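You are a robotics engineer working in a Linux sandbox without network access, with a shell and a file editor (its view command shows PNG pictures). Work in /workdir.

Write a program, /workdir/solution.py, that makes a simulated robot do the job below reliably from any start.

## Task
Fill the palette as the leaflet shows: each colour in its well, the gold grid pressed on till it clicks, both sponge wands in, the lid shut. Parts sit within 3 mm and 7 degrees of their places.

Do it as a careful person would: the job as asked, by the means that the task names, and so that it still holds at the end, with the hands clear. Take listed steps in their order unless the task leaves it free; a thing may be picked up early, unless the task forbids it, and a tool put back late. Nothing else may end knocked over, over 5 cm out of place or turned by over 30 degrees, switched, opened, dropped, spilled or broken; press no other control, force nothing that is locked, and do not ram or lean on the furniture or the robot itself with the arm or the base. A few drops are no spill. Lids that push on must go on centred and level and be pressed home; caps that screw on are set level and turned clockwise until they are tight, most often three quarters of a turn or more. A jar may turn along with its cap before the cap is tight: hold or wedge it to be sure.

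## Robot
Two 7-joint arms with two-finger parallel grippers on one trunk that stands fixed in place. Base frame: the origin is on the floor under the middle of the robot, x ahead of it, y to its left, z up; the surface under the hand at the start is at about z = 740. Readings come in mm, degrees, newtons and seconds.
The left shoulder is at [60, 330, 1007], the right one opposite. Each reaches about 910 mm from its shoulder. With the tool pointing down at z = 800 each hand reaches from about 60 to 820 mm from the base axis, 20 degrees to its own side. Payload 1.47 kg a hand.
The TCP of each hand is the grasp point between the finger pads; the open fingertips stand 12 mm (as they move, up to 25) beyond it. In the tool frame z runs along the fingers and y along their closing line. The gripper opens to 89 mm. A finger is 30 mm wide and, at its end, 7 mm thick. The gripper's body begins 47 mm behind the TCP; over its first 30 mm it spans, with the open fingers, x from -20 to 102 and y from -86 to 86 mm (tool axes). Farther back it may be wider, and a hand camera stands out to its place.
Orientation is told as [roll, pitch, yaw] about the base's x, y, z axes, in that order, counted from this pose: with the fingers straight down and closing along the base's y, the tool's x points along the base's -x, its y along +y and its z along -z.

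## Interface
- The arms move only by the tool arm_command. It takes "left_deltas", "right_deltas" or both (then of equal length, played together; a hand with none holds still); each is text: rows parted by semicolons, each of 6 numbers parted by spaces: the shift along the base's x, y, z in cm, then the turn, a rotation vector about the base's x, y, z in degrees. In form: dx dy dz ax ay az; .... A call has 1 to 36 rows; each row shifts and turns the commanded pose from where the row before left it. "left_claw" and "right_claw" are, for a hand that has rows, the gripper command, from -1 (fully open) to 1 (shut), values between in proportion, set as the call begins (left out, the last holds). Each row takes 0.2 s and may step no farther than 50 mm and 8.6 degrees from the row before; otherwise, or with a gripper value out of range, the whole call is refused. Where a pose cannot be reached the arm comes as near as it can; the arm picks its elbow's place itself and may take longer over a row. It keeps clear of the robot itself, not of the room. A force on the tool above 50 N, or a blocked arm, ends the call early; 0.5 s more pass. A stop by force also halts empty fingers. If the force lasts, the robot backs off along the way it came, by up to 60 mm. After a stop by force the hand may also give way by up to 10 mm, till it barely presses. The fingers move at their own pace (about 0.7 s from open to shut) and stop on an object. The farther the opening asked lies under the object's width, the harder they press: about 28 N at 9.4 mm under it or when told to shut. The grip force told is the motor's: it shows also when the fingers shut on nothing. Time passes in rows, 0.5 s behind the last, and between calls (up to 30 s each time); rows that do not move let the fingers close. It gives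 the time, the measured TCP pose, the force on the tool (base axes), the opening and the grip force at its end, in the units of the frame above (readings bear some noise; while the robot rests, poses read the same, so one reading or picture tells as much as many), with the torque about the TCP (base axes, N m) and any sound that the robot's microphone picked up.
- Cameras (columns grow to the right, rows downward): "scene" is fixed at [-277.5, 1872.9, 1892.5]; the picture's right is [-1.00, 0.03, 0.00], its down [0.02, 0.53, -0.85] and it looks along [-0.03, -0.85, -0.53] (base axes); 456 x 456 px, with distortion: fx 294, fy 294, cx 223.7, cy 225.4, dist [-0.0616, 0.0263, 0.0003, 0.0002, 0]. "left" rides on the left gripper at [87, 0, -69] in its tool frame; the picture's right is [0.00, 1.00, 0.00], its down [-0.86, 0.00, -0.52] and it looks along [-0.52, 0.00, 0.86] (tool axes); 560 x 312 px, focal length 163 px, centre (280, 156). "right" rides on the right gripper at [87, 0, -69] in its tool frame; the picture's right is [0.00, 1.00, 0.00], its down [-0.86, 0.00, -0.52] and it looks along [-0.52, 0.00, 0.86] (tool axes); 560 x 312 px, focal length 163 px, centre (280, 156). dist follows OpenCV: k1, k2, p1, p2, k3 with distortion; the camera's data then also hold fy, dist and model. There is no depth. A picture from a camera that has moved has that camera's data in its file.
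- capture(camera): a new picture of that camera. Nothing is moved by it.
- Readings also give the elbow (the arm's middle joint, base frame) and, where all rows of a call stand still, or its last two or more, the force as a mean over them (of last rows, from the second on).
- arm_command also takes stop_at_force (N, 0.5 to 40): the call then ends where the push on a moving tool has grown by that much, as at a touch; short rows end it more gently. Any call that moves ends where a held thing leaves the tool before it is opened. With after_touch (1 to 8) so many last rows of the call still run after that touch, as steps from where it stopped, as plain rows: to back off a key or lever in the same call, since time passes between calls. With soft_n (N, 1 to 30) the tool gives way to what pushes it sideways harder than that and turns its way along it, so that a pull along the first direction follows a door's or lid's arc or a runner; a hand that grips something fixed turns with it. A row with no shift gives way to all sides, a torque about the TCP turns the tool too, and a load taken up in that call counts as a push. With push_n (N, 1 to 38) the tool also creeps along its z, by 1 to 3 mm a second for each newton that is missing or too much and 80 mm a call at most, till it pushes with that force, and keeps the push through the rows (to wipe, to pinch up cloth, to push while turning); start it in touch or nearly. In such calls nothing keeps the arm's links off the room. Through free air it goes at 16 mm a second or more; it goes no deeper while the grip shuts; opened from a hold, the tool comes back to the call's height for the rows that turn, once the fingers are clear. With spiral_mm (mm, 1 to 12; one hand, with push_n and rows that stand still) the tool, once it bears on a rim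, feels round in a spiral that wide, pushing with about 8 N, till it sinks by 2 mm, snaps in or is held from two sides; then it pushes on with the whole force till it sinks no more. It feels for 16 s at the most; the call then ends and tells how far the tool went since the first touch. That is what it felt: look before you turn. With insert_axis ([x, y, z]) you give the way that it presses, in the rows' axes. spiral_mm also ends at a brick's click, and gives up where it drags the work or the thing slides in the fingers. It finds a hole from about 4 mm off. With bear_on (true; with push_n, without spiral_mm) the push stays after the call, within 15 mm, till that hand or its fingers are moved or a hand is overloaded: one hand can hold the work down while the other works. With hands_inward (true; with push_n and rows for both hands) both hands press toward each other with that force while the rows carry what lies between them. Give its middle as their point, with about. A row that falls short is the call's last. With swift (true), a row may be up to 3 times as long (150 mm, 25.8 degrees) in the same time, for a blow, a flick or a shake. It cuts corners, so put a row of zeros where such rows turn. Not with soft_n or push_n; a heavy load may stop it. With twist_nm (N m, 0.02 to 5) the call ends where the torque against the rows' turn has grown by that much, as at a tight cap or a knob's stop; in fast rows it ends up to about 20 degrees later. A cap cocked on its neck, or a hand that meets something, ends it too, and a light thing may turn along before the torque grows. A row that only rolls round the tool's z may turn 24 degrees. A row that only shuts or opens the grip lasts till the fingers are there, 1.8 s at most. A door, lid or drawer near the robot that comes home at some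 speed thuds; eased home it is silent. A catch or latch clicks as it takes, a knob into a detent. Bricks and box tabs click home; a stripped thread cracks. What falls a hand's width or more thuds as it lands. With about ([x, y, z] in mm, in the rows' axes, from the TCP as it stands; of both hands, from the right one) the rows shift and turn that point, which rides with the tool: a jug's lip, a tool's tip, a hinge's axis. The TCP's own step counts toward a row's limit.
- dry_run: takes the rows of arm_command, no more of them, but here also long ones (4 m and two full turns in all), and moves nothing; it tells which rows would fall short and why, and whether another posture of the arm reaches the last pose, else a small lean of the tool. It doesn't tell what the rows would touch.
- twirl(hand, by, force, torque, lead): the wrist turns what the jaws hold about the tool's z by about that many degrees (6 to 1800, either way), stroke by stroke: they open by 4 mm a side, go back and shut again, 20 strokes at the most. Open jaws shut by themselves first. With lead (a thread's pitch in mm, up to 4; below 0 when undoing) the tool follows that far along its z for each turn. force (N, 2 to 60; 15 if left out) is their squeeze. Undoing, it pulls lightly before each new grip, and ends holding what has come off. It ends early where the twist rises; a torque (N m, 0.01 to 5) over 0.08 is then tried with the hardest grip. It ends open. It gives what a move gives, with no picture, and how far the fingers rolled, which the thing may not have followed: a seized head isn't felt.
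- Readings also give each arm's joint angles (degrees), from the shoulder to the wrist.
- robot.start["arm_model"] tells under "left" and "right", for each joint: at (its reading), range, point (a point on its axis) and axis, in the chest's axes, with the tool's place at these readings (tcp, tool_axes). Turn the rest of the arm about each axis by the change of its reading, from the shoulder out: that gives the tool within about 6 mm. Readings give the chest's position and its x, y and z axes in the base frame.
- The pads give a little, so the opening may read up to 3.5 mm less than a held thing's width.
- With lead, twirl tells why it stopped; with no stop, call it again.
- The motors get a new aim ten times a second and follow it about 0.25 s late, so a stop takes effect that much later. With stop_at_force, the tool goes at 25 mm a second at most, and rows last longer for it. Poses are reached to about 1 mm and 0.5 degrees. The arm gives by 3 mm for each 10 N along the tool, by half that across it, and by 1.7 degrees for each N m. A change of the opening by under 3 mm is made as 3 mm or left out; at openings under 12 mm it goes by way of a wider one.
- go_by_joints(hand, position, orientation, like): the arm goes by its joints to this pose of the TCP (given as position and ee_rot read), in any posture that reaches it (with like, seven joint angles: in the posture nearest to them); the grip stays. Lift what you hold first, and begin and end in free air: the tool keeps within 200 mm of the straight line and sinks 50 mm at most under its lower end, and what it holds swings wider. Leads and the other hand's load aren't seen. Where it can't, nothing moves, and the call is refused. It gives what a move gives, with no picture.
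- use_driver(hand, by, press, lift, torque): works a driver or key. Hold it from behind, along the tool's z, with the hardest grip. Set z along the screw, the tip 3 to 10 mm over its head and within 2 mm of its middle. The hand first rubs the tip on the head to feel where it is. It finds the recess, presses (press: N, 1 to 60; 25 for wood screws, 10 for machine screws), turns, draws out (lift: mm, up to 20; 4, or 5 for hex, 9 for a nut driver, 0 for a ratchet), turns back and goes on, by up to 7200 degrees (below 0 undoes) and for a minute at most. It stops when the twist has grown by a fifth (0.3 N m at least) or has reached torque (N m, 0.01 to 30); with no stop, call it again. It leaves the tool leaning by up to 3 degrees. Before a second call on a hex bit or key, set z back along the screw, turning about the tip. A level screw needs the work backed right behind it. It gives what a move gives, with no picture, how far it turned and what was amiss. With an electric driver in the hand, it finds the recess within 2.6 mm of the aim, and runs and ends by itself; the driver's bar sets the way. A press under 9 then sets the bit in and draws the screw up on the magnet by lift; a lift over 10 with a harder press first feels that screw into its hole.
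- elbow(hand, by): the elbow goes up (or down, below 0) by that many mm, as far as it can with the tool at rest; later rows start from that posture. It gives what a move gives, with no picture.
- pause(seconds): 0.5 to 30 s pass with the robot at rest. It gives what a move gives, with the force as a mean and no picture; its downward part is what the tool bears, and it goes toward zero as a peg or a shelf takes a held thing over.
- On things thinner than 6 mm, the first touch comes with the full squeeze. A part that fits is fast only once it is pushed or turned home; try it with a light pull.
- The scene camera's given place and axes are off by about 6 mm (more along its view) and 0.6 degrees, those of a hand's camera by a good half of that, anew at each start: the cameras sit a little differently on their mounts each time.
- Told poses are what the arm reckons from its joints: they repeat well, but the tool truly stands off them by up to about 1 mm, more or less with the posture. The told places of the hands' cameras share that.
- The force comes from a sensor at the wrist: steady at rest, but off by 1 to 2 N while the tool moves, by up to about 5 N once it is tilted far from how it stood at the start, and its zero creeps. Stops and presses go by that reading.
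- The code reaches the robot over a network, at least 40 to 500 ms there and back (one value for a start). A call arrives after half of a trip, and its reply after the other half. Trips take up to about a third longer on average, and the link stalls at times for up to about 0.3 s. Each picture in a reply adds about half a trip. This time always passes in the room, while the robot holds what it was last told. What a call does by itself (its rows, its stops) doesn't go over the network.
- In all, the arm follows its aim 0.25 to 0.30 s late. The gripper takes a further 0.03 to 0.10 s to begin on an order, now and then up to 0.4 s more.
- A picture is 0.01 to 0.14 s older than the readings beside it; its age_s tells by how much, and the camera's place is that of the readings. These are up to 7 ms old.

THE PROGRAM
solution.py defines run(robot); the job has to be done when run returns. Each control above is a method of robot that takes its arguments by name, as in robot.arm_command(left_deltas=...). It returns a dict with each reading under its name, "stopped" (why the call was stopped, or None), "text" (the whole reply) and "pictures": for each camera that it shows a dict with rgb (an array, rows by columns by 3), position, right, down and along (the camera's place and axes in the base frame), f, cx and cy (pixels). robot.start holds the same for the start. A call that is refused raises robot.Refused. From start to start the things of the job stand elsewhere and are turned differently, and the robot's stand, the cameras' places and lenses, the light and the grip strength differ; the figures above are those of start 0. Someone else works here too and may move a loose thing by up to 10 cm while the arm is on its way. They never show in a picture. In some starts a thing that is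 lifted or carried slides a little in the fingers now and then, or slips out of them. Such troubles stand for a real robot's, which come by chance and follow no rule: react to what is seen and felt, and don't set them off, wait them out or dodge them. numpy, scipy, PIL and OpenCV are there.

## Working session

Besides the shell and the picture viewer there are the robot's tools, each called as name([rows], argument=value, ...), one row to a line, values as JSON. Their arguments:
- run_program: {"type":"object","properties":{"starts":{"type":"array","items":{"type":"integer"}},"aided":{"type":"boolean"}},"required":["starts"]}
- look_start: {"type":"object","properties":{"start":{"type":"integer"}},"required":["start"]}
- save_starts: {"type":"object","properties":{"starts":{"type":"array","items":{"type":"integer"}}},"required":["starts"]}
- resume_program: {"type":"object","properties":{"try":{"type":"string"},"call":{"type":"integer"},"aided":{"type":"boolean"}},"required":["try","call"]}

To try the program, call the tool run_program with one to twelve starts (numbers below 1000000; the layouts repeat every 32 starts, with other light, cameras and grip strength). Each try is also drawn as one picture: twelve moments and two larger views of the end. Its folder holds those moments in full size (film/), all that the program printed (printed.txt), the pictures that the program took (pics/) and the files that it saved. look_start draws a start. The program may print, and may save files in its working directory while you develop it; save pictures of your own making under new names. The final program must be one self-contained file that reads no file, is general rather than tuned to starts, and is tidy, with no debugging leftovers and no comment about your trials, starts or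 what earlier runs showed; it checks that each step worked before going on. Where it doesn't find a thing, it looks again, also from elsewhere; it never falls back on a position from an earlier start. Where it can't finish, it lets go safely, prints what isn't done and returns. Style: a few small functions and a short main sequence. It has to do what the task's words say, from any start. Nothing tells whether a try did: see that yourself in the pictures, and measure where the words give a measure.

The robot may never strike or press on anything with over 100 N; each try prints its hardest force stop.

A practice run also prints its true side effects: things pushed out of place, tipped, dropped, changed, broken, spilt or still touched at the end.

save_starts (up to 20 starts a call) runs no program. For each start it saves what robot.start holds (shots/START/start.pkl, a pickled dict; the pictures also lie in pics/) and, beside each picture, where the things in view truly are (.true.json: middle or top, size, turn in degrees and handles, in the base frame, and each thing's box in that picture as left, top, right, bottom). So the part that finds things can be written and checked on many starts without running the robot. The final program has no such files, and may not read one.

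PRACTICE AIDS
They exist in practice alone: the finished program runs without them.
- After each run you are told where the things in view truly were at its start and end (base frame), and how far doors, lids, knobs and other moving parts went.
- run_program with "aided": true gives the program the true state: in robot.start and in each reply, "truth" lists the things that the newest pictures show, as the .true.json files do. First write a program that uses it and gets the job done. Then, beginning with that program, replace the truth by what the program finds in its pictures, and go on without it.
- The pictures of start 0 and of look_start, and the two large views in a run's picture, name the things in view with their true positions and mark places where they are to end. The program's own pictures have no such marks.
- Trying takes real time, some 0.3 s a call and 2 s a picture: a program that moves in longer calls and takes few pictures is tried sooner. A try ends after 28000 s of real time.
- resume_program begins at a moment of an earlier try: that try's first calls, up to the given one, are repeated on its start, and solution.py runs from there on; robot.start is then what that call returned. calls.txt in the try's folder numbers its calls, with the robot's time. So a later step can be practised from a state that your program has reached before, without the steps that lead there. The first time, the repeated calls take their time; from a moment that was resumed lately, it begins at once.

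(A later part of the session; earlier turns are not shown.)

run_program(starts=[2300,2301,2302,2303,2304,2305,2306,2307,2308,2309,2310,2311])

```text
start 2300: the program ran to its end; ended at 526 s after 316 calls; force stops 0; side effects: none; picture: runs/054_start2300/film.png
truly, at the start (base frame, mm): cream colour pan middle [433.0, -23.0, 744.0], turned 8.0 degrees; yellow colour pan middle [728.0, -450.0, 744.0], turned -16.0 degrees; orange colour pan middle [521.0, -277.0, 744.0], turned -124.0 degrees; pink colour pan middle [570.0, 76.0, 744.0], turned -97.0 degrees; red colour pan middle [493.0, -1.0, 744.0], turned -19.0 degrees; brown colour pan middle [564.0, 192.0, 744.0], turned -74.0 degrees; green colour pan middle [635.0, -240.0, 744.0], turned -9.0 degrees; blue colour pan middle [696.0, 179.0, 744.0], turned -78.0 degrees; purple colour pan middle [461.0, -309.0, 744.0], turned 87.0 degrees; sponge wand middle [666.0, -334.0, 755.0], turned 169.0 degrees; sponge wand middle [710.0, -342.0, 755.0], turned 169.0 degrees; gold grid middle [689.0, 64.0, 744.0], turned -99.0 degrees; balm stick middle [446.0, 250.0, 771.0], turned -84.0 degrees; cream jar middle [511.0, 250.0, 760.0], turned -84.0 degrees; serum bottle middle [576.0, 250.0, 778.0], turned -84.0 degrees; palette case middle [622.0, -120.0, 754.0], turned -90.0 degrees
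truly, at the end (base frame, mm): cream colour pan middle [675.0, -81.0, 752.0], turned 0.0 degrees; yellow colour pan middle [675.0, -119.0, 752.0], turned 90.0 degrees; orange colour pan middle [675.0, -158.0, 752.0], turned -90.0 degrees; pink colour pan middle [637.0, -81.0, 752.0], turned -90.0 degrees; red colour pan middle [636.0, -119.0, 752.0], turned 0.0 degrees; brown colour pan middle [637.0, -158.0, 752.0], turned -90.0 degrees; green colour pan middle [599.0, -81.0, 752.0], turned 90.0 degrees; blue colour pan middle [599.0, -119.0, 752.0], turned 180.0 degrees; purple colour pan middle [599.0, -158.0, 752.0], turned -180.0 degrees; sponge wand middle [551.0, -121.0, 754.0], turned 0.0 degrees; sponge wand middle [566.0, -119.0, 754.0], turned -180.0 degrees; gold grid middle [637.0, -119.0, 756.0], turned -90.0 degrees; palette lid middle [619.0, -119.0, 762.0], turned to -0.0 degrees (shut 0.0, open 112.0); palette case middle [623.0, -119.0, 754.0], turned -90.0 degrees; applicator rest middle [691.0, -339.0, 748.0], turned -100.0 degrees; leaflet middle [953.0, -168.0, 873.0], turned -94.0 degrees
truly, parts that move: palette lid turns from 0 (shut) to 112 (open) degrees: 112 at the start, -0 to 112 on the way, -0 at the end

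start 2301: the program ran to its end; ended at 700 s after 372 calls; force stops 0; side effects: none; picture: runs/054_start2301/film.png
truly, at the start (base frame, mm): cream colour pan middle [429.0, -95.0, 744.0], turned 50.0 degrees; yellow colour pan middle [699.0, -189.0, 744.0], turned -117.0 degrees; orange colour pan middle [543.0, -295.0, 744.0], turned -110.0 degrees; pink colour pan middle [389.0, -22.0, 744.0], turned -11.0 degrees; red colour pan middle [456.0, -178.0, 744.0], turned -140.0 degrees; brown colour pan middle [725.0, -99.0, 744.0], turned -153.0 degrees; green colour pan middle [782.0, 34.0, 744.0], turned -117.0 degrees; blue colour pan middle [423.0, 35.0, 744.0], turned 50.0 degrees; purple colour pan middle [431.0, 125.0, 744.0], turned -20.0 degrees; sponge wand middle [625.0, -298.0, 755.0], turned 156.0 degrees; sponge wand middle [665.0, -316.0, 755.0], turned 156.0 degrees; gold grid middle [644.0, 156.0, 744.0], turned -76.0 degrees; balm stick middle [396.0, 300.0, 771.0], turned -84.0 degrees; serum bottle middle [526.0, 300.0, 778.0], turned -84.0 degrees; cream jar middle [461.0, 300.0, 760.0], turned -84.0 degrees; palette lid middle [681.0, -70.0, 839.0], turned to 112.0 degrees (shut 0.0, open 112.0)
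truly, at the end (base frame, mm): cream colour pan middle [625.0, -31.0, 752.0], turned 90.0 degrees; yellow colour pan middle [625.0, -69.0, 752.0], turned -90.0 degrees; orange colour pan middle [625.0, -108.0, 752.0], turned -90.0 degrees; pink colour pan middle [587.0, -31.0, 752.0], turned 0.0 degrees; red colour pan middle [586.0, -69.0, 752.0], turned 0.0 degrees; brown colour pan middle [587.0, -108.0, 752.0], turned -90.0 degrees; green colour pan middle [549.0, -31.0, 752.0], turned -90.0 degrees; blue colour pan middle [549.0, -69.0, 752.0], turned 91.0 degrees; purple colour pan middle [548.0, -108.0, 752.0], turned 0.0 degrees; sponge wand middle [501.0, -70.0, 754.0], turned -180.0 degrees; sponge wand middle [517.0, -70.0, 754.0], turned -180.0 degrees; gold grid middle [587.0, -69.0, 756.0], turned -90.0 degrees; palette lid middle [569.0, -69.0, 762.0], turned to -0.0 degrees (shut 0.0, open 112.0); palette case middle [573.0, -69.0, 754.0], turned -90.0 degrees; balm stick middle [396.0, 300.0, 771.0], turned -84.0 degrees; applicator rest middle [643.0, -306.0, 748.0], turned -115.0 degrees
truly, parts that move: palette lid turns from 0 (shut) to 112 (open) degrees: 112 at the start, -0 to 112 on the way, -0 at the end

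start 2302: the program ran to its end; ended at 622 s after 343 calls; force stops 0; side effects: none; picture: runs/054_start2302/film.png
truly, at the start (base frame, mm): cream colour pan middle [494.0, 126.0, 744.0], turned 78.0 degrees; yellow colour pan middle [462.0, -209.0, 744.0], turned -114.0 degrees; orange colour pan middle [718.0, -205.0, 744.0], turned 106.0 degrees; pink colour pan middle [490.0, 75.0, 744.0], turned -85.0 degrees; red colour pan middle [491.0, -311.0, 744.0], turned 131.0 degrees; brown colour pan middle [381.0, 78.0, 744.0], turned -3.0 degrees; green colour pan middle [581.0, -349.0, 744.0], turned 20.0 degrees; blue colour pan middle [660.0, -92.0, 744.0], turned 178.0 degrees; purple colour pan middle [447.0, 219.0, 744.0], turned 42.0 degrees; sponge wand middle [597.0, -258.0, 755.0], turned 171.0 degrees; sponge wand middle [640.0, -265.0, 755.0], turned 171.0 degrees; gold grid middle [668.0, 149.0, 744.0], turned -15.0 degrees; palette lid middle [631.0, -70.0, 839.0], turned to 112.0 degrees (shut 0.0, open 112.0); palette case middle [522.0, -70.0, 754.0], turned -90.0 degrees; serum bottle middle [476.0, 300.0, 778.0], turned -84.0 degrees; cream jar middle [411.0, 300.0, 760.0], turned -84.0 degrees
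truly, at the end (base frame, mm): cream colour pan middle [575.0, -32.0, 752.0], turned 180.0 degrees; yellow colour pan middle [574.0, -70.0, 752.0], turned -91.0 degrees; orange colour pan middle [575.0, -108.0, 752.0], turned 180.0 degrees; pink colour pan middle [537.0, -32.0, 752.0], turned -90.0 degrees; red colour pan middle [537.0, -69.0, 752.0], turned 180.0 degrees; brown colour pan middle [537.0, -108.0, 752.0], turned 0.0 degrees; green colour pan middle [499.0, -32.0, 752.0], turned 90.0 degrees; blue colour pan middle [499.0, -70.0, 752.0], turned 180.0 degrees; purple colour pan middle [499.0, -108.0, 752.0], turned -91.0 degrees; sponge wand middle [451.0, -70.0, 754.0], turned 0.0 degrees; sponge wand middle [466.0, -70.0, 754.0], turned 180.0 degrees; gold grid middle [537.0, -70.0, 756.0], turned 0.0 degrees; palette lid middle [519.0, -70.0, 762.0], turned to -0.0 degrees (shut 0.0, open 112.0); palette case middle [523.0, -70.0, 754.0], turned -90.0 degrees; applicator rest middle [622.0, -262.0, 748.0], turned -99.0 degrees; balm stick middle [346.0, 300.0, 771.0], turned -84.0 degrees
truly, parts that move: palette lid turns from 0 (shut) to 112 (open) degrees: 112 at the start, -0 to 112 on the way, -0 at the end

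start 2303: the program ran to its end; ended at 561 s after 338 calls; force stops 0; side effects: none; picture: runs/054_start2303/film.png
truly, at the start (base frame, mm): cream colour pan middle [455.0, 242.0, 744.0], turned -53.0 degrees; yellow colour pan middle [637.0, -193.0, 744.0], turned -42.0 degrees; orange colour pan middle [472.0, -214.0, 744.0], turned -135.0 degrees; pink colour pan middle [684.0, 90.0, 744.0], turned -128.0 degrees; red colour pan middle [582.0, -194.0, 744.0], turned -101.0 degrees; brown colour pan middle [531.0, 117.0, 744.0], turned 50.0 degrees; green colour pan middle [563.0, -333.0, 744.0], turned -111.0 degrees; blue colour pan middle [544.0, 177.0, 744.0], turned 98.0 degrees; purple colour pan middle [587.0, 109.0, 744.0], turned 153.0 degrees; sponge wand middle [647.0, -307.0, 755.0], turned 153.0 degrees; sponge wand middle [686.0, -327.0, 755.0], turned 153.0 degrees; gold grid middle [715.0, 205.0, 744.0], turned 91.0 degrees; balm stick middle [446.0, 300.0, 771.0], turned -84.0 degrees; cream jar middle [511.0, 300.0, 760.0], turned -84.0 degrees; serum bottle middle [576.0, 300.0, 778.0], turned -84.0 degrees; palette lid middle [731.0, -70.0, 839.0], turned to 112.0 degrees (shut 0.0, open 112.0)
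truly, at the end (base frame, mm): cream colour pan middle [675.0, -31.0, 752.0], turned -90.0 degrees; yellow colour pan middle [675.0, -69.0, 752.0], turned 0.0 degrees; orange colour pan middle [675.0, -107.0, 752.0], turned -90.0 degrees; pink colour pan middle [636.0, -31.0, 752.0], turned -180.0 degrees; red colour pan middle [637.0, -69.0, 752.0], turned -90.0 degrees; brown colour pan middle [637.0, -107.0, 752.0], turned 91.0 degrees; green colour pan middle [599.0, -31.0, 752.0], turned -90.0 degrees; blue colour pan middle [599.0, -69.0, 752.0], turned 90.0 degrees; purple colour pan middle [599.0, -108.0, 752.0], turned 90.0 degrees; sponge wand middle [551.0, -69.0, 754.0], turned -180.0 degrees; sponge wand middle [567.0, -70.0, 754.0], turned -180.0 degrees; gold grid middle [637.0, -69.0, 756.0], turned 90.0 degrees; palette lid middle [619.0, -69.0, 762.0], turned to -0.0 degrees (shut 0.0, open 112.0); palette case middle [623.0, -69.0, 754.0], turned -90.0 degrees; leaflet middle [868.0, -117.0, 873.0], turned -92.0 degrees; applicator rest middle [665.0, -316.0, 748.0], turned -117.0 degrees
truly, parts that move: palette lid turns from 0 (shut) to 112 (open) degrees: 112 at the start, -0 to 112 on the way, -0 at the end

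start 2304: the program ran to its end; ended at 632 s after 347 calls; force stops 0; side effects: none; picture: runs/054_start2304/film.png
truly, at the start (base frame, mm): cream colour pan middle [543.0, -204.0, 744.0], turned 132.0 degrees; yellow colour pan middle [450.0, -238.0, 744.0], turned -135.0 degrees; orange colour pan middle [579.0, -284.0, 744.0], turned 174.0 degrees; pink colour pan middle [484.0, -108.0, 744.0], turned -43.0 degrees; red colour pan middle [608.0, -224.0, 744.0], turned -74.0 degrees; brown colour pan middle [707.0, 44.0, 744.0], turned 72.0 degrees; green colour pan middle [475.0, 21.0, 744.0], turned 121.0 degrees; blue colour pan middle [461.0, 182.0, 744.0], turned 26.0 degrees; purple colour pan middle [778.0, -110.0, 744.0], turned -31.0 degrees; sponge wand middle [677.0, -263.0, 755.0], turned 164.0 degrees; sponge wand middle [720.0, -275.0, 755.0], turned 164.0 degrees; gold grid middle [657.0, 173.0, 744.0], turned 132.0 degrees; applicator rest middle [698.0, -269.0, 748.0], turned -106.0 degrees; palette case middle [622.0, -70.0, 754.0], turned -90.0 degrees; palette lid middle [731.0, -70.0, 839.0], turned to 112.0 degrees (shut 0.0, open 112.0); balm stick middle [446.0, 300.0, 771.0], turned -84.0 degrees
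truly, at the end (base frame, mm): cream colour pan middle [675.0, -31.0, 752.0], turned 180.0 degrees; yellow colour pan middle [675.0, -69.0, 752.0], turned -90.0 degrees; orange colour pan middle [675.0, -107.0, 752.0], turned -90.0 degrees; pink colour pan middle [637.0, -31.0, 752.0], turned 0.0 degrees; red colour pan middle [637.0, -69.0, 752.0], turned 0.0 degrees; brown colour pan middle [637.0, -107.0, 752.0], turned 180.0 degrees; green colour pan middle [598.0, -31.0, 752.0], turned -180.0 degrees; blue colour pan middle [598.0, -69.0, 752.0], turned 0.0 degrees; purple colour pan middle [599.0, -107.0, 752.0], turned -90.0 degrees; sponge wand middle [552.0, -70.0, 754.0], turned -180.0 degrees; sponge wand middle [566.0, -70.0, 754.0], turned -180.0 degrees; gold grid middle [637.0, -69.0, 756.0], turned 90.0 degrees; palette lid middle [619.0, -69.0, 762.0], turned to -0.0 degrees (shut 0.0, open 112.0); palette case middle [623.0, -69.0, 754.0], turned -90.0 degrees; applicator rest middle [698.0, -269.0, 748.0], turned -105.0 degrees; leaflet middle [939.0, -109.0, 873.0], turned -90.0 degrees
truly, parts that move: palette lid turns from 0 (shut) to 112 (open) degrees: 112 at the start, -0 to 112 on the way, -0 at the end

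start 2305: the program ran to its end; ended at 718 s after 410 calls; force stops 0; side effects: none; picture: runs/054_start2305/film.png
truly, at the start (base frame, mm): cream colour pan middle [493.0, 14.0, 744.0], turned -87.0 degrees; yellow colour pan middle [645.0, -289.0, 744.0], turned 35.0 degrees; orange colour pan middle [628.0, -401.0, 744.0], turned -3.0 degrees; pink colour pan middle [409.0, 33.0, 744.0], turned -93.0 degrees; red colour pan middle [384.0, -47.0, 744.0], turned 28.0 degrees; brown colour pan middle [440.0, 133.0, 744.0], turned -131.0 degrees; green colour pan middle [392.0, -366.0, 744.0], turned -16.0 degrees; blue colour pan middle [543.0, 153.0, 744.0], turned 144.0 degrees; purple colour pan middle [416.0, -171.0, 744.0], turned 66.0 degrees; sponge wand middle [494.0, -336.0, 755.0], turned -149.0 degrees; sponge wand middle [531.0, -313.0, 755.0], turned -149.0 degrees; gold grid middle [687.0, 108.0, 744.0], turned 90.0 degrees; balm stick middle [396.0, 250.0, 771.0], turned -84.0 degrees; serum bottle middle [526.0, 250.0, 778.0], turned -84.0 degrees; cream jar middle [461.0, 250.0, 760.0], turned -84.0 degrees; soap carton middle [596.0, 250.0, 765.0], turned -84.0 degrees
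truly, at the end (base frame, mm): cream colour pan middle [625.0, -82.0, 752.0], turned -90.0 degrees; yellow colour pan middle [625.0, -120.0, 752.0], turned 90.0 degrees; orange colour pan middle [625.0, -159.0, 752.0], turned 90.0 degrees; pink colour pan middle [587.0, -82.0, 752.0], turned -90.0 degrees; red colour pan middle [586.0, -120.0, 752.0], turned 90.0 degrees; brown colour pan middle [586.0, -158.0, 752.0], turned -90.0 degrees; green colour pan middle [548.0, -82.0, 752.0], turned 0.0 degrees; blue colour pan middle [549.0, -120.0, 752.0], turned 90.0 degrees; purple colour pan middle [549.0, -158.0, 752.0], turned 89.0 degrees; sponge wand middle [501.0, -119.0, 754.0], turned 180.0 degrees; sponge wand middle [516.0, -119.0, 754.0], turned 180.0 degrees; gold grid middle [587.0, -120.0, 756.0], turned 90.0 degrees; palette lid middle [569.0, -120.0, 762.0], turned to -0.0 degrees (shut 0.0, open 112.0); palette case middle [573.0, -120.0, 754.0], turned -90.0 degrees; applicator rest middle [513.0, -324.0, 748.0], turned -59.0 degrees; leaflet middle [880.0, -199.0, 873.0], turned -89.0 degrees
truly, parts that move: palette lid turns from 0 (shut) to 112 (open) degrees: 112 at the start, -0 to 112 on the way, -0 at the end
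the right hand was stopped in row 7 (right hand): the held thing left the tool
the right hand was stopped in row 9 (right hand): the held thing left the tool

start 2306: the program ran to its end; ended at 746 s after 439 calls; force stops 0; side effects: none; picture: runs/054_start2306/film.png
truly, at the start (base frame, mm): cream colour pan middle [441.0, -109.0, 744.0], turned 0.0 degrees; yellow colour pan middle [544.0, -263.0, 744.0], turned 105.0 degrees; orange colour pan middle [535.0, -196.0, 744.0], turned -105.0 degrees; pink colour pan middle [571.0, 74.0, 744.0], turned 47.0 degrees; red colour pan middle [543.0, -361.0, 744.0], turned -39.0 degrees; brown colour pan middle [442.0, 84.0, 744.0], turned 43.0 degrees; green colour pan middle [609.0, -367.0, 744.0], turned -25.0 degrees; blue colour pan middle [465.0, -221.0, 744.0], turned -178.0 degrees; purple colour pan middle [733.0, -181.0, 744.0], turned -96.0 degrees; sponge wand middle [652.0, -278.0, 755.0], turned -176.0 degrees; sponge wand middle [696.0, -275.0, 755.0], turned -176.0 degrees; gold grid middle [716.0, 192.0, 744.0], turned 7.0 degrees; balm stick middle [446.0, 300.0, 771.0], turned -84.0 degrees; applicator rest middle [673.0, -276.0, 748.0], turned -86.0 degrees; cream jar middle [511.0, 300.0, 760.0], turned -84.0 degrees; palette case middle [622.0, -70.0, 754.0], turned -90.0 degrees
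truly, at the end (base frame, mm): cream colour pan middle [675.0, -31.0, 752.0], turned 0.0 degrees; yellow colour pan middle [675.0, -69.0, 752.0], turned 180.0 degrees; orange colour pan middle [675.0, -107.0, 752.0], turned -90.0 degrees; pink colour pan middle [636.0, -31.0, 752.0], turned 90.0 degrees; red colour pan middle [637.0, -69.0, 752.0], turned 0.0 degrees; brown colour pan middle [637.0, -107.0, 752.0], turned 0.0 degrees; green colour pan middle [599.0, -31.0, 752.0], turned 90.0 degrees; blue colour pan middle [599.0, -69.0, 752.0], turned -180.0 degrees; purple colour pan middle [599.0, -107.0, 752.0], turned 0.0 degrees; sponge wand middle [551.0, -70.0, 754.0], turned 0.0 degrees; sponge wand middle [566.0, -70.0, 754.0], turned -180.0 degrees; gold grid middle [637.0, -69.0, 756.0], turned 0.0 degrees; palette lid middle [619.0, -69.0, 762.0], turned to -0.0 degrees (shut 0.0, open 112.0); palette case middle [623.0, -69.0, 754.0], turned -90.0 degrees; applicator rest middle [673.0, -276.0, 748.0], turned -86.0 degrees; leaflet middle [948.0, -46.0, 873.0], turned -88.0 degrees
truly, parts that move: palette lid turns from 0 (shut) to 112 (open) degrees: 112 at the start, -0 to 112 on the way, -0 at the end
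the right hand was stopped in row 10 (right hand): the held thing left the tool
the right hand was stopped in row 9 (right hand): the held thing left the tool

start 2307: the program ran to its end; ended at 592 s after 305 calls; force stops 0; side effects: none; picture: runs/054_start2307/film.png
truly, at the start (base frame, mm): cream colour pan middle [381.0, -9.0, 744.0], turned -88.0 degrees; yellow colour pan middle [392.0, -306.0, 744.0], turned -144.0 degrees; orange colour pan middle [454.0, 8.0, 744.0], turned 163.0 degrees; pink colour pan middle [433.0, 174.0, 744.0], turned 173.0 degrees; red colour pan middle [737.0, -203.0, 744.0], turned 10.0 degrees; brown colour pan middle [381.0, 163.0, 744.0], turned 113.0 degrees; green colour pan middle [669.0, -188.0, 744.0], turned -28.0 degrees; blue colour pan middle [455.0, -173.0, 744.0], turned -48.0 degrees; purple colour pan middle [414.0, -68.0, 744.0], turned -21.0 degrees; sponge wand middle [626.0, -314.0, 755.0], turned -151.0 degrees; sponge wand middle [664.0, -293.0, 755.0], turned -151.0 degrees; gold grid middle [600.0, 123.0, 744.0], turned -44.0 degrees; balm stick middle [396.0, 300.0, 771.0], turned -84.0 degrees; cream jar middle [461.0, 300.0, 760.0], turned -84.0 degrees; serum bottle middle [526.0, 300.0, 778.0], turned -84.0 degrees; palette case middle [572.0, -70.0, 754.0], turned -90.0 degrees
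truly, at the end (base frame, mm): cream colour pan middle [625.0, -31.0, 752.0], turned -90.0 degrees; yellow colour pan middle [625.0, -69.0, 752.0], turned -90.0 degrees; orange colour pan middle [625.0, -107.0, 752.0], turned -180.0 degrees; pink colour pan middle [587.0, -31.0, 752.0], turned 180.0 degrees; red colour pan middle [586.0, -70.0, 752.0], turned -90.0 degrees; brown colour pan middle [587.0, -107.0, 752.0], turned 90.0 degrees; green colour pan middle [549.0, -31.0, 752.0], turned 89.0 degrees; blue colour pan middle [549.0, -69.0, 752.0], turned 90.0 degrees; purple colour pan middle [549.0, -107.0, 752.0], turned 0.0 degrees; sponge wand middle [501.0, -69.0, 754.0], turned -179.0 degrees; sponge wand middle [516.0, -69.0, 754.0], turned -180.0 degrees; gold grid middle [587.0, -69.0, 756.0], turned 0.0 degrees; palette lid middle [569.0, -69.0, 762.0], turned to -0.0 degrees (shut 0.0, open 112.0); palette case middle [573.0, -69.0, 754.0], turned -90.0 degrees; leaflet middle [881.0, -66.0, 873.0], turned -86.0 degrees; balm stick middle [396.0, 300.0, 771.0], turned -84.0 degrees
truly, parts that move: palette lid turns from 0 (shut) to 112 (open) degrees: 112 at the start, -0 to 112 on the way, -0 at the end

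start 2308: the program ran to its end; ended at 550 s after 332 calls; force stops 0; side effects: none; picture: runs/054_start2308/film.png
truly, at the start (base frame, mm): cream colour pan middle [501.0, 79.0, 744.0], turned -159.0 degrees; yellow colour pan middle [427.0, 19.0, 744.0], turned 171.0 degrees; orange colour pan middle [527.0, -272.0, 744.0], turned -134.0 degrees; pink colour pan middle [564.0, 10.0, 744.0], turned -17.0 degrees; red colour pan middle [719.0, -354.0, 744.0], turned 97.0 degrees; brown colour pan middle [572.0, 153.0, 744.0], turned -9.0 degrees; green colour pan middle [412.0, -297.0, 744.0], turned -72.0 degrees; blue colour pan middle [443.0, -128.0, 744.0], turned -70.0 degrees; purple colour pan middle [778.0, -106.0, 744.0], turned -126.0 degrees; sponge wand middle [575.0, -360.0, 755.0], turned 176.0 degrees; sponge wand middle [619.0, -363.0, 755.0], turned 176.0 degrees; gold grid middle [691.0, 103.0, 744.0], turned 138.0 degrees; balm stick middle [396.0, 250.0, 771.0], turned -84.0 degrees; cream jar middle [461.0, 250.0, 760.0], turned -84.0 degrees; serum bottle middle [526.0, 250.0, 778.0], turned -84.0 degrees; palette case middle [572.0, -120.0, 754.0], turned -90.0 degrees
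truly, at the end (base frame, mm): cream colour pan middle [624.0, -82.0, 752.0], turned -180.0 degrees; yellow colour pan middle [625.0, -120.0, 752.0], turned -180.0 degrees; orange colour pan middle [624.0, -159.0, 752.0], turned -90.0 degrees; pink colour pan middle [586.0, -82.0, 752.0], turned 0.0 degrees; red colour pan middle [587.0, -120.0, 752.0], turned -180.0 degrees; brown colour pan middle [587.0, -158.0, 752.0], turned 0.0 degrees; green colour pan middle [548.0, -82.0, 752.0], turned 0.0 degrees; blue colour pan middle [548.0, -120.0, 752.0], turned -90.0 degrees; purple colour pan middle [548.0, -159.0, 752.0], turned 0.0 degrees; sponge wand middle [501.0, -121.0, 754.0], turned 180.0 degrees; sponge wand middle [516.0, -120.0, 754.0], turned -180.0 degrees; gold grid middle [587.0, -120.0, 756.0], turned -180.0 degrees; palette lid middle [569.0, -120.0, 762.0], turned to -0.0 degrees (shut 0.0, open 112.0); palette case middle [573.0, -120.0, 754.0], turned -90.0 degrees; applicator rest middle [598.0, -362.0, 748.0], turned -94.0 degrees; leaflet middle [917.0, -114.0, 873.0], turned -91.0 degrees
truly, parts that move: palette lid turns from 0 (shut) to 112 (open) degrees: 112 at the start, -0 to 112 on the way, -0 at the end

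start 2309: the program ran to its end; ended at 559 s after 308 calls; force stops 0; side effects: none; picture: runs/054_start2309/film.png
truly, at the start (base frame, mm): cream colour pan middle [483.0, -32.0, 744.0], turned -109.0 degrees; yellow colour pan middle [420.0, -54.0, 744.0], turned -84.0 degrees; orange colour pan middle [485.0, 34.0, 744.0], turned 34.0 degrees; pink colour pan middle [627.0, 62.0, 744.0], turned 23.0 degrees; red colour pan middle [498.0, -178.0, 744.0], turned 74.0 degrees; brown colour pan middle [568.0, 60.0, 744.0], turned -19.0 degrees; green colour pan middle [562.0, -200.0, 744.0], turned -179.0 degrees; blue colour pan middle [577.0, 218.0, 744.0], turned 150.0 degrees; purple colour pan middle [538.0, 117.0, 744.0], turned 67.0 degrees; sponge wand middle [615.0, -314.0, 755.0], turned 151.0 degrees; sponge wand middle [653.0, -335.0, 755.0], turned 151.0 degrees; gold grid middle [737.0, 166.0, 744.0], turned -101.0 degrees; balm stick middle [446.0, 300.0, 771.0], turned -84.0 degrees; cream jar middle [511.0, 300.0, 760.0], turned -84.0 degrees; serum bottle middle [576.0, 300.0, 778.0], turned -84.0 degrees; soap carton middle [646.0, 300.0, 765.0], turned -84.0 degrees
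truly, at the end (base frame, mm): cream colour pan middle [675.0, -32.0, 752.0], turned -90.0 degrees; yellow colour pan middle [675.0, -70.0, 752.0], turned -90.0 degrees; orange colour pan middle [674.0, -108.0, 752.0], turned 90.0 degrees; pink colour pan middle [637.0, -32.0, 752.0], turned 0.0 degrees; red colour pan middle [636.0, -70.0, 752.0], turned 180.0 degrees; brown colour pan middle [637.0, -108.0, 752.0], turned 0.0 degrees; green colour pan middle [598.0, -32.0, 752.0], turned 180.0 degrees; blue colour pan middle [599.0, -70.0, 752.0], turned 90.0 degrees; purple colour pan middle [598.0, -108.0, 752.0], turned 0.0 degrees; sponge wand middle [551.0, -71.0, 754.0], turned 0.0 degrees; sponge wand middle [566.0, -71.0, 754.0], turned 180.0 degrees; gold grid middle [637.0, -70.0, 756.0], turned -90.0 degrees; palette lid middle [619.0, -70.0, 762.0], turned to -0.0 degrees (shut 0.0, open 112.0); palette case middle [623.0, -70.0, 754.0], turned -90.0 degrees; balm stick middle [446.0, 300.0, 771.0], turned -84.0 degrees; applicator rest middle [634.0, -324.0, 748.0], turned -119.0 degrees
truly, parts that move: palette lid turns from 0 (shut) to 112 (open) degrees: 112 at the start, -0 to 112 on the way, -0 at the end

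start 2310: the program ran to its end; ended at 533 s after 326 calls; force stops 0; side effects: none; picture: runs/054_start2310/film.png
truly, at the start (base frame, mm): cream colour pan middle [474.0, 80.0, 744.0], turned -97.0 degrees; yellow colour pan middle [359.0, -300.0, 744.0], turned 109.0 degrees; orange colour pan middle [668.0, -111.0, 744.0], turned 38.0 degrees; pink colour pan middle [377.0, 0.0, 744.0], turned 83.0 degrees; red colour pan middle [606.0, -200.0, 744.0], turned -147.0 degrees; brown colour pan middle [382.0, -217.0, 744.0], turned -108.0 degrees; green colour pan middle [348.0, 149.0, 744.0], turned 40.0 degrees; blue colour pan middle [321.0, 64.0, 744.0], turned -71.0 degrees; purple colour pan middle [358.0, -107.0, 744.0], turned -32.0 degrees; sponge wand middle [536.0, -276.0, 755.0], turned 176.0 degrees; sponge wand middle [580.0, -279.0, 755.0], turned 176.0 degrees; gold grid middle [518.0, 199.0, 744.0], turned 177.0 degrees; serum bottle middle [476.0, 300.0, 778.0], turned -84.0 degrees; soap carton middle [546.0, 300.0, 765.0], turned -84.0 degrees; toner bottle middle [621.0, 300.0, 785.0], turned -84.0 degrees; cream jar middle [411.0, 300.0, 760.0], turned -84.0 degrees
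truly, at the end (base frame, mm): cream colour pan middle [575.0, -31.0, 752.0], turned -90.0 degrees; yellow colour pan middle [574.0, -69.0, 752.0], turned -180.0 degrees; orange colour pan middle [575.0, -107.0, 752.0], turned -180.0 degrees; pink colour pan middle [537.0, -31.0, 752.0], turned 90.0 degrees; red colour pan middle [537.0, -70.0, 752.0], turned 0.0 degrees; brown colour pan middle [537.0, -108.0, 752.0], turned -90.0 degrees; green colour pan middle [499.0, -31.0, 752.0], turned 91.0 degrees; blue colour pan middle [499.0, -70.0, 752.0], turned -90.0 degrees; purple colour pan middle [499.0, -108.0, 752.0], turned 0.0 degrees; sponge wand middle [451.0, -70.0, 754.0], turned 180.0 degrees; sponge wand middle [466.0, -70.0, 754.0], turned 0.0 degrees; gold grid middle [537.0, -69.0, 756.0], turned -180.0 degrees; palette lid middle [519.0, -69.0, 762.0], turned to -0.0 degrees (shut 0.0, open 112.0); palette case middle [523.0, -69.0, 754.0], turned -90.0 degrees; applicator rest middle [557.0, -278.0, 748.0], turned -94.0 degrees; balm stick middle [346.0, 300.0, 771.0], turned -84.0 degrees
truly, parts that move: palette lid turns from 0 (shut) to 112 (open) degrees: 112 at the start, -0 to 112 on the way, -0 at the end

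start 2311: the program ran to its end; ended at 532 s after 332 calls; force stops 0; side effects: none; picture: runs/054_start2311/film.png
truly, at the start (base frame, mm): cream colour pan middle [686.0, -161.0, 744.0], turned 160.0 degrees; yellow colour pan middle [309.0, -149.0, 744.0], turned -66.0 degrees; orange colour pan middle [691.0, -434.0, 744.0], turned -23.0 degrees; pink colour pan middle [353.0, 65.0, 744.0], turned 167.0 degrees; red colour pan middle [678.0, -294.0, 744.0], turned 26.0 degrees; brown colour pan middle [510.0, -296.0, 744.0], turned -180.0 degrees; green colour pan middle [368.0, -193.0, 744.0], turned -22.0 degrees; blue colour pan middle [556.0, -49.0, 744.0], turned 173.0 degrees; purple colour pan middle [481.0, -351.0, 744.0], turned -54.0 degrees; sponge wand middle [564.0, -375.0, 755.0], turned -175.0 degrees; sponge wand middle [607.0, -371.0, 755.0], turned -175.0 degrees; gold grid middle [524.0, 63.0, 744.0], turned 159.0 degrees; balm stick middle [346.0, 200.0, 771.0], turned -84.0 degrees; serum bottle middle [476.0, 200.0, 778.0], turned -84.0 degrees; cream jar middle [411.0, 200.0, 760.0], turned -84.0 degrees; soap carton middle [546.0, 200.0, 765.0], turned -84.0 degrees
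truly, at the end (base frame, mm): cream colour pan middle [575.0, -131.0, 752.0], turned -90.0 degrees; yellow colour pan middle [575.0, -169.0, 752.0], turned 0.0 degrees; orange colour pan middle [575.0, -207.0, 752.0], turned 1.0 degrees; pink colour pan middle [537.0, -131.0, 752.0], turned -180.0 degrees; red colour pan middle [537.0, -169.0, 752.0], turned -90.0 degrees; brown colour pan middle [537.0, -207.0, 752.0], turned -90.0 degrees; green colour pan middle [499.0, -131.0, 752.0], turned 0.0 degrees; blue colour pan middle [499.0, -169.0, 752.0], turned -90.0 degrees; purple colour pan middle [499.0, -207.0, 752.0], turned 1.0 degrees; sponge wand middle [451.0, -169.0, 754.0], turned 0.0 degrees; sponge wand middle [467.0, -170.0, 754.0], turned -180.0 degrees; gold grid middle [537.0, -169.0, 756.0], turned -180.0 degrees; palette lid middle [519.0, -169.0, 762.0], turned to -0.0 degrees (shut 0.0, open 112.0); palette case middle [523.0, -169.0, 754.0], turned -90.0 degrees; applicator rest middle [588.0, -372.0, 748.0], turned -85.0 degrees; leaflet middle [839.0, -234.0, 873.0], turned -90.0 degrees
truly, parts that move: palette lid turns from 0 (shut) to 112 (open) degrees: 112 at the start, -0 to 112 on the way, -0 at the end
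```

```bash
cd /workdir && for s in 2300 2301 2302 2303 2304 2305 2306 2307 2308 2309 2310 2311; do echo "== $s: $(cat runs/054_start$s/printed.txt | tr '\n' '|')"; done; ls runs/054_start2305; head -5 runs/054_start2305/calls.txt
```

```text
== 2300: 
== 2301: 
== 2302: 
== 2303: 
== 2304: 
== 2305: the right hand was stopped in row 7 (right hand): the held thing left the tool|the right hand was stopped in row 9 (right hand): the held thing left the tool|
== 2306: the right hand was stopped in row 10 (right hand): the held thing left the tool|the right hand was stopped in row 9 (right hand): the held thing left the tool|
== 2307: 
== 2308: 
== 2309: 
== 2310: 
== 2311: 
calls.txt
film
film.png
pics
printed.txt
solution.py
1 7.7 s arm_command
2 9.3 s arm_command
3 10.7 s go_by_joints
4 12.2 s arm_command
5 13.6 s arm_command
```

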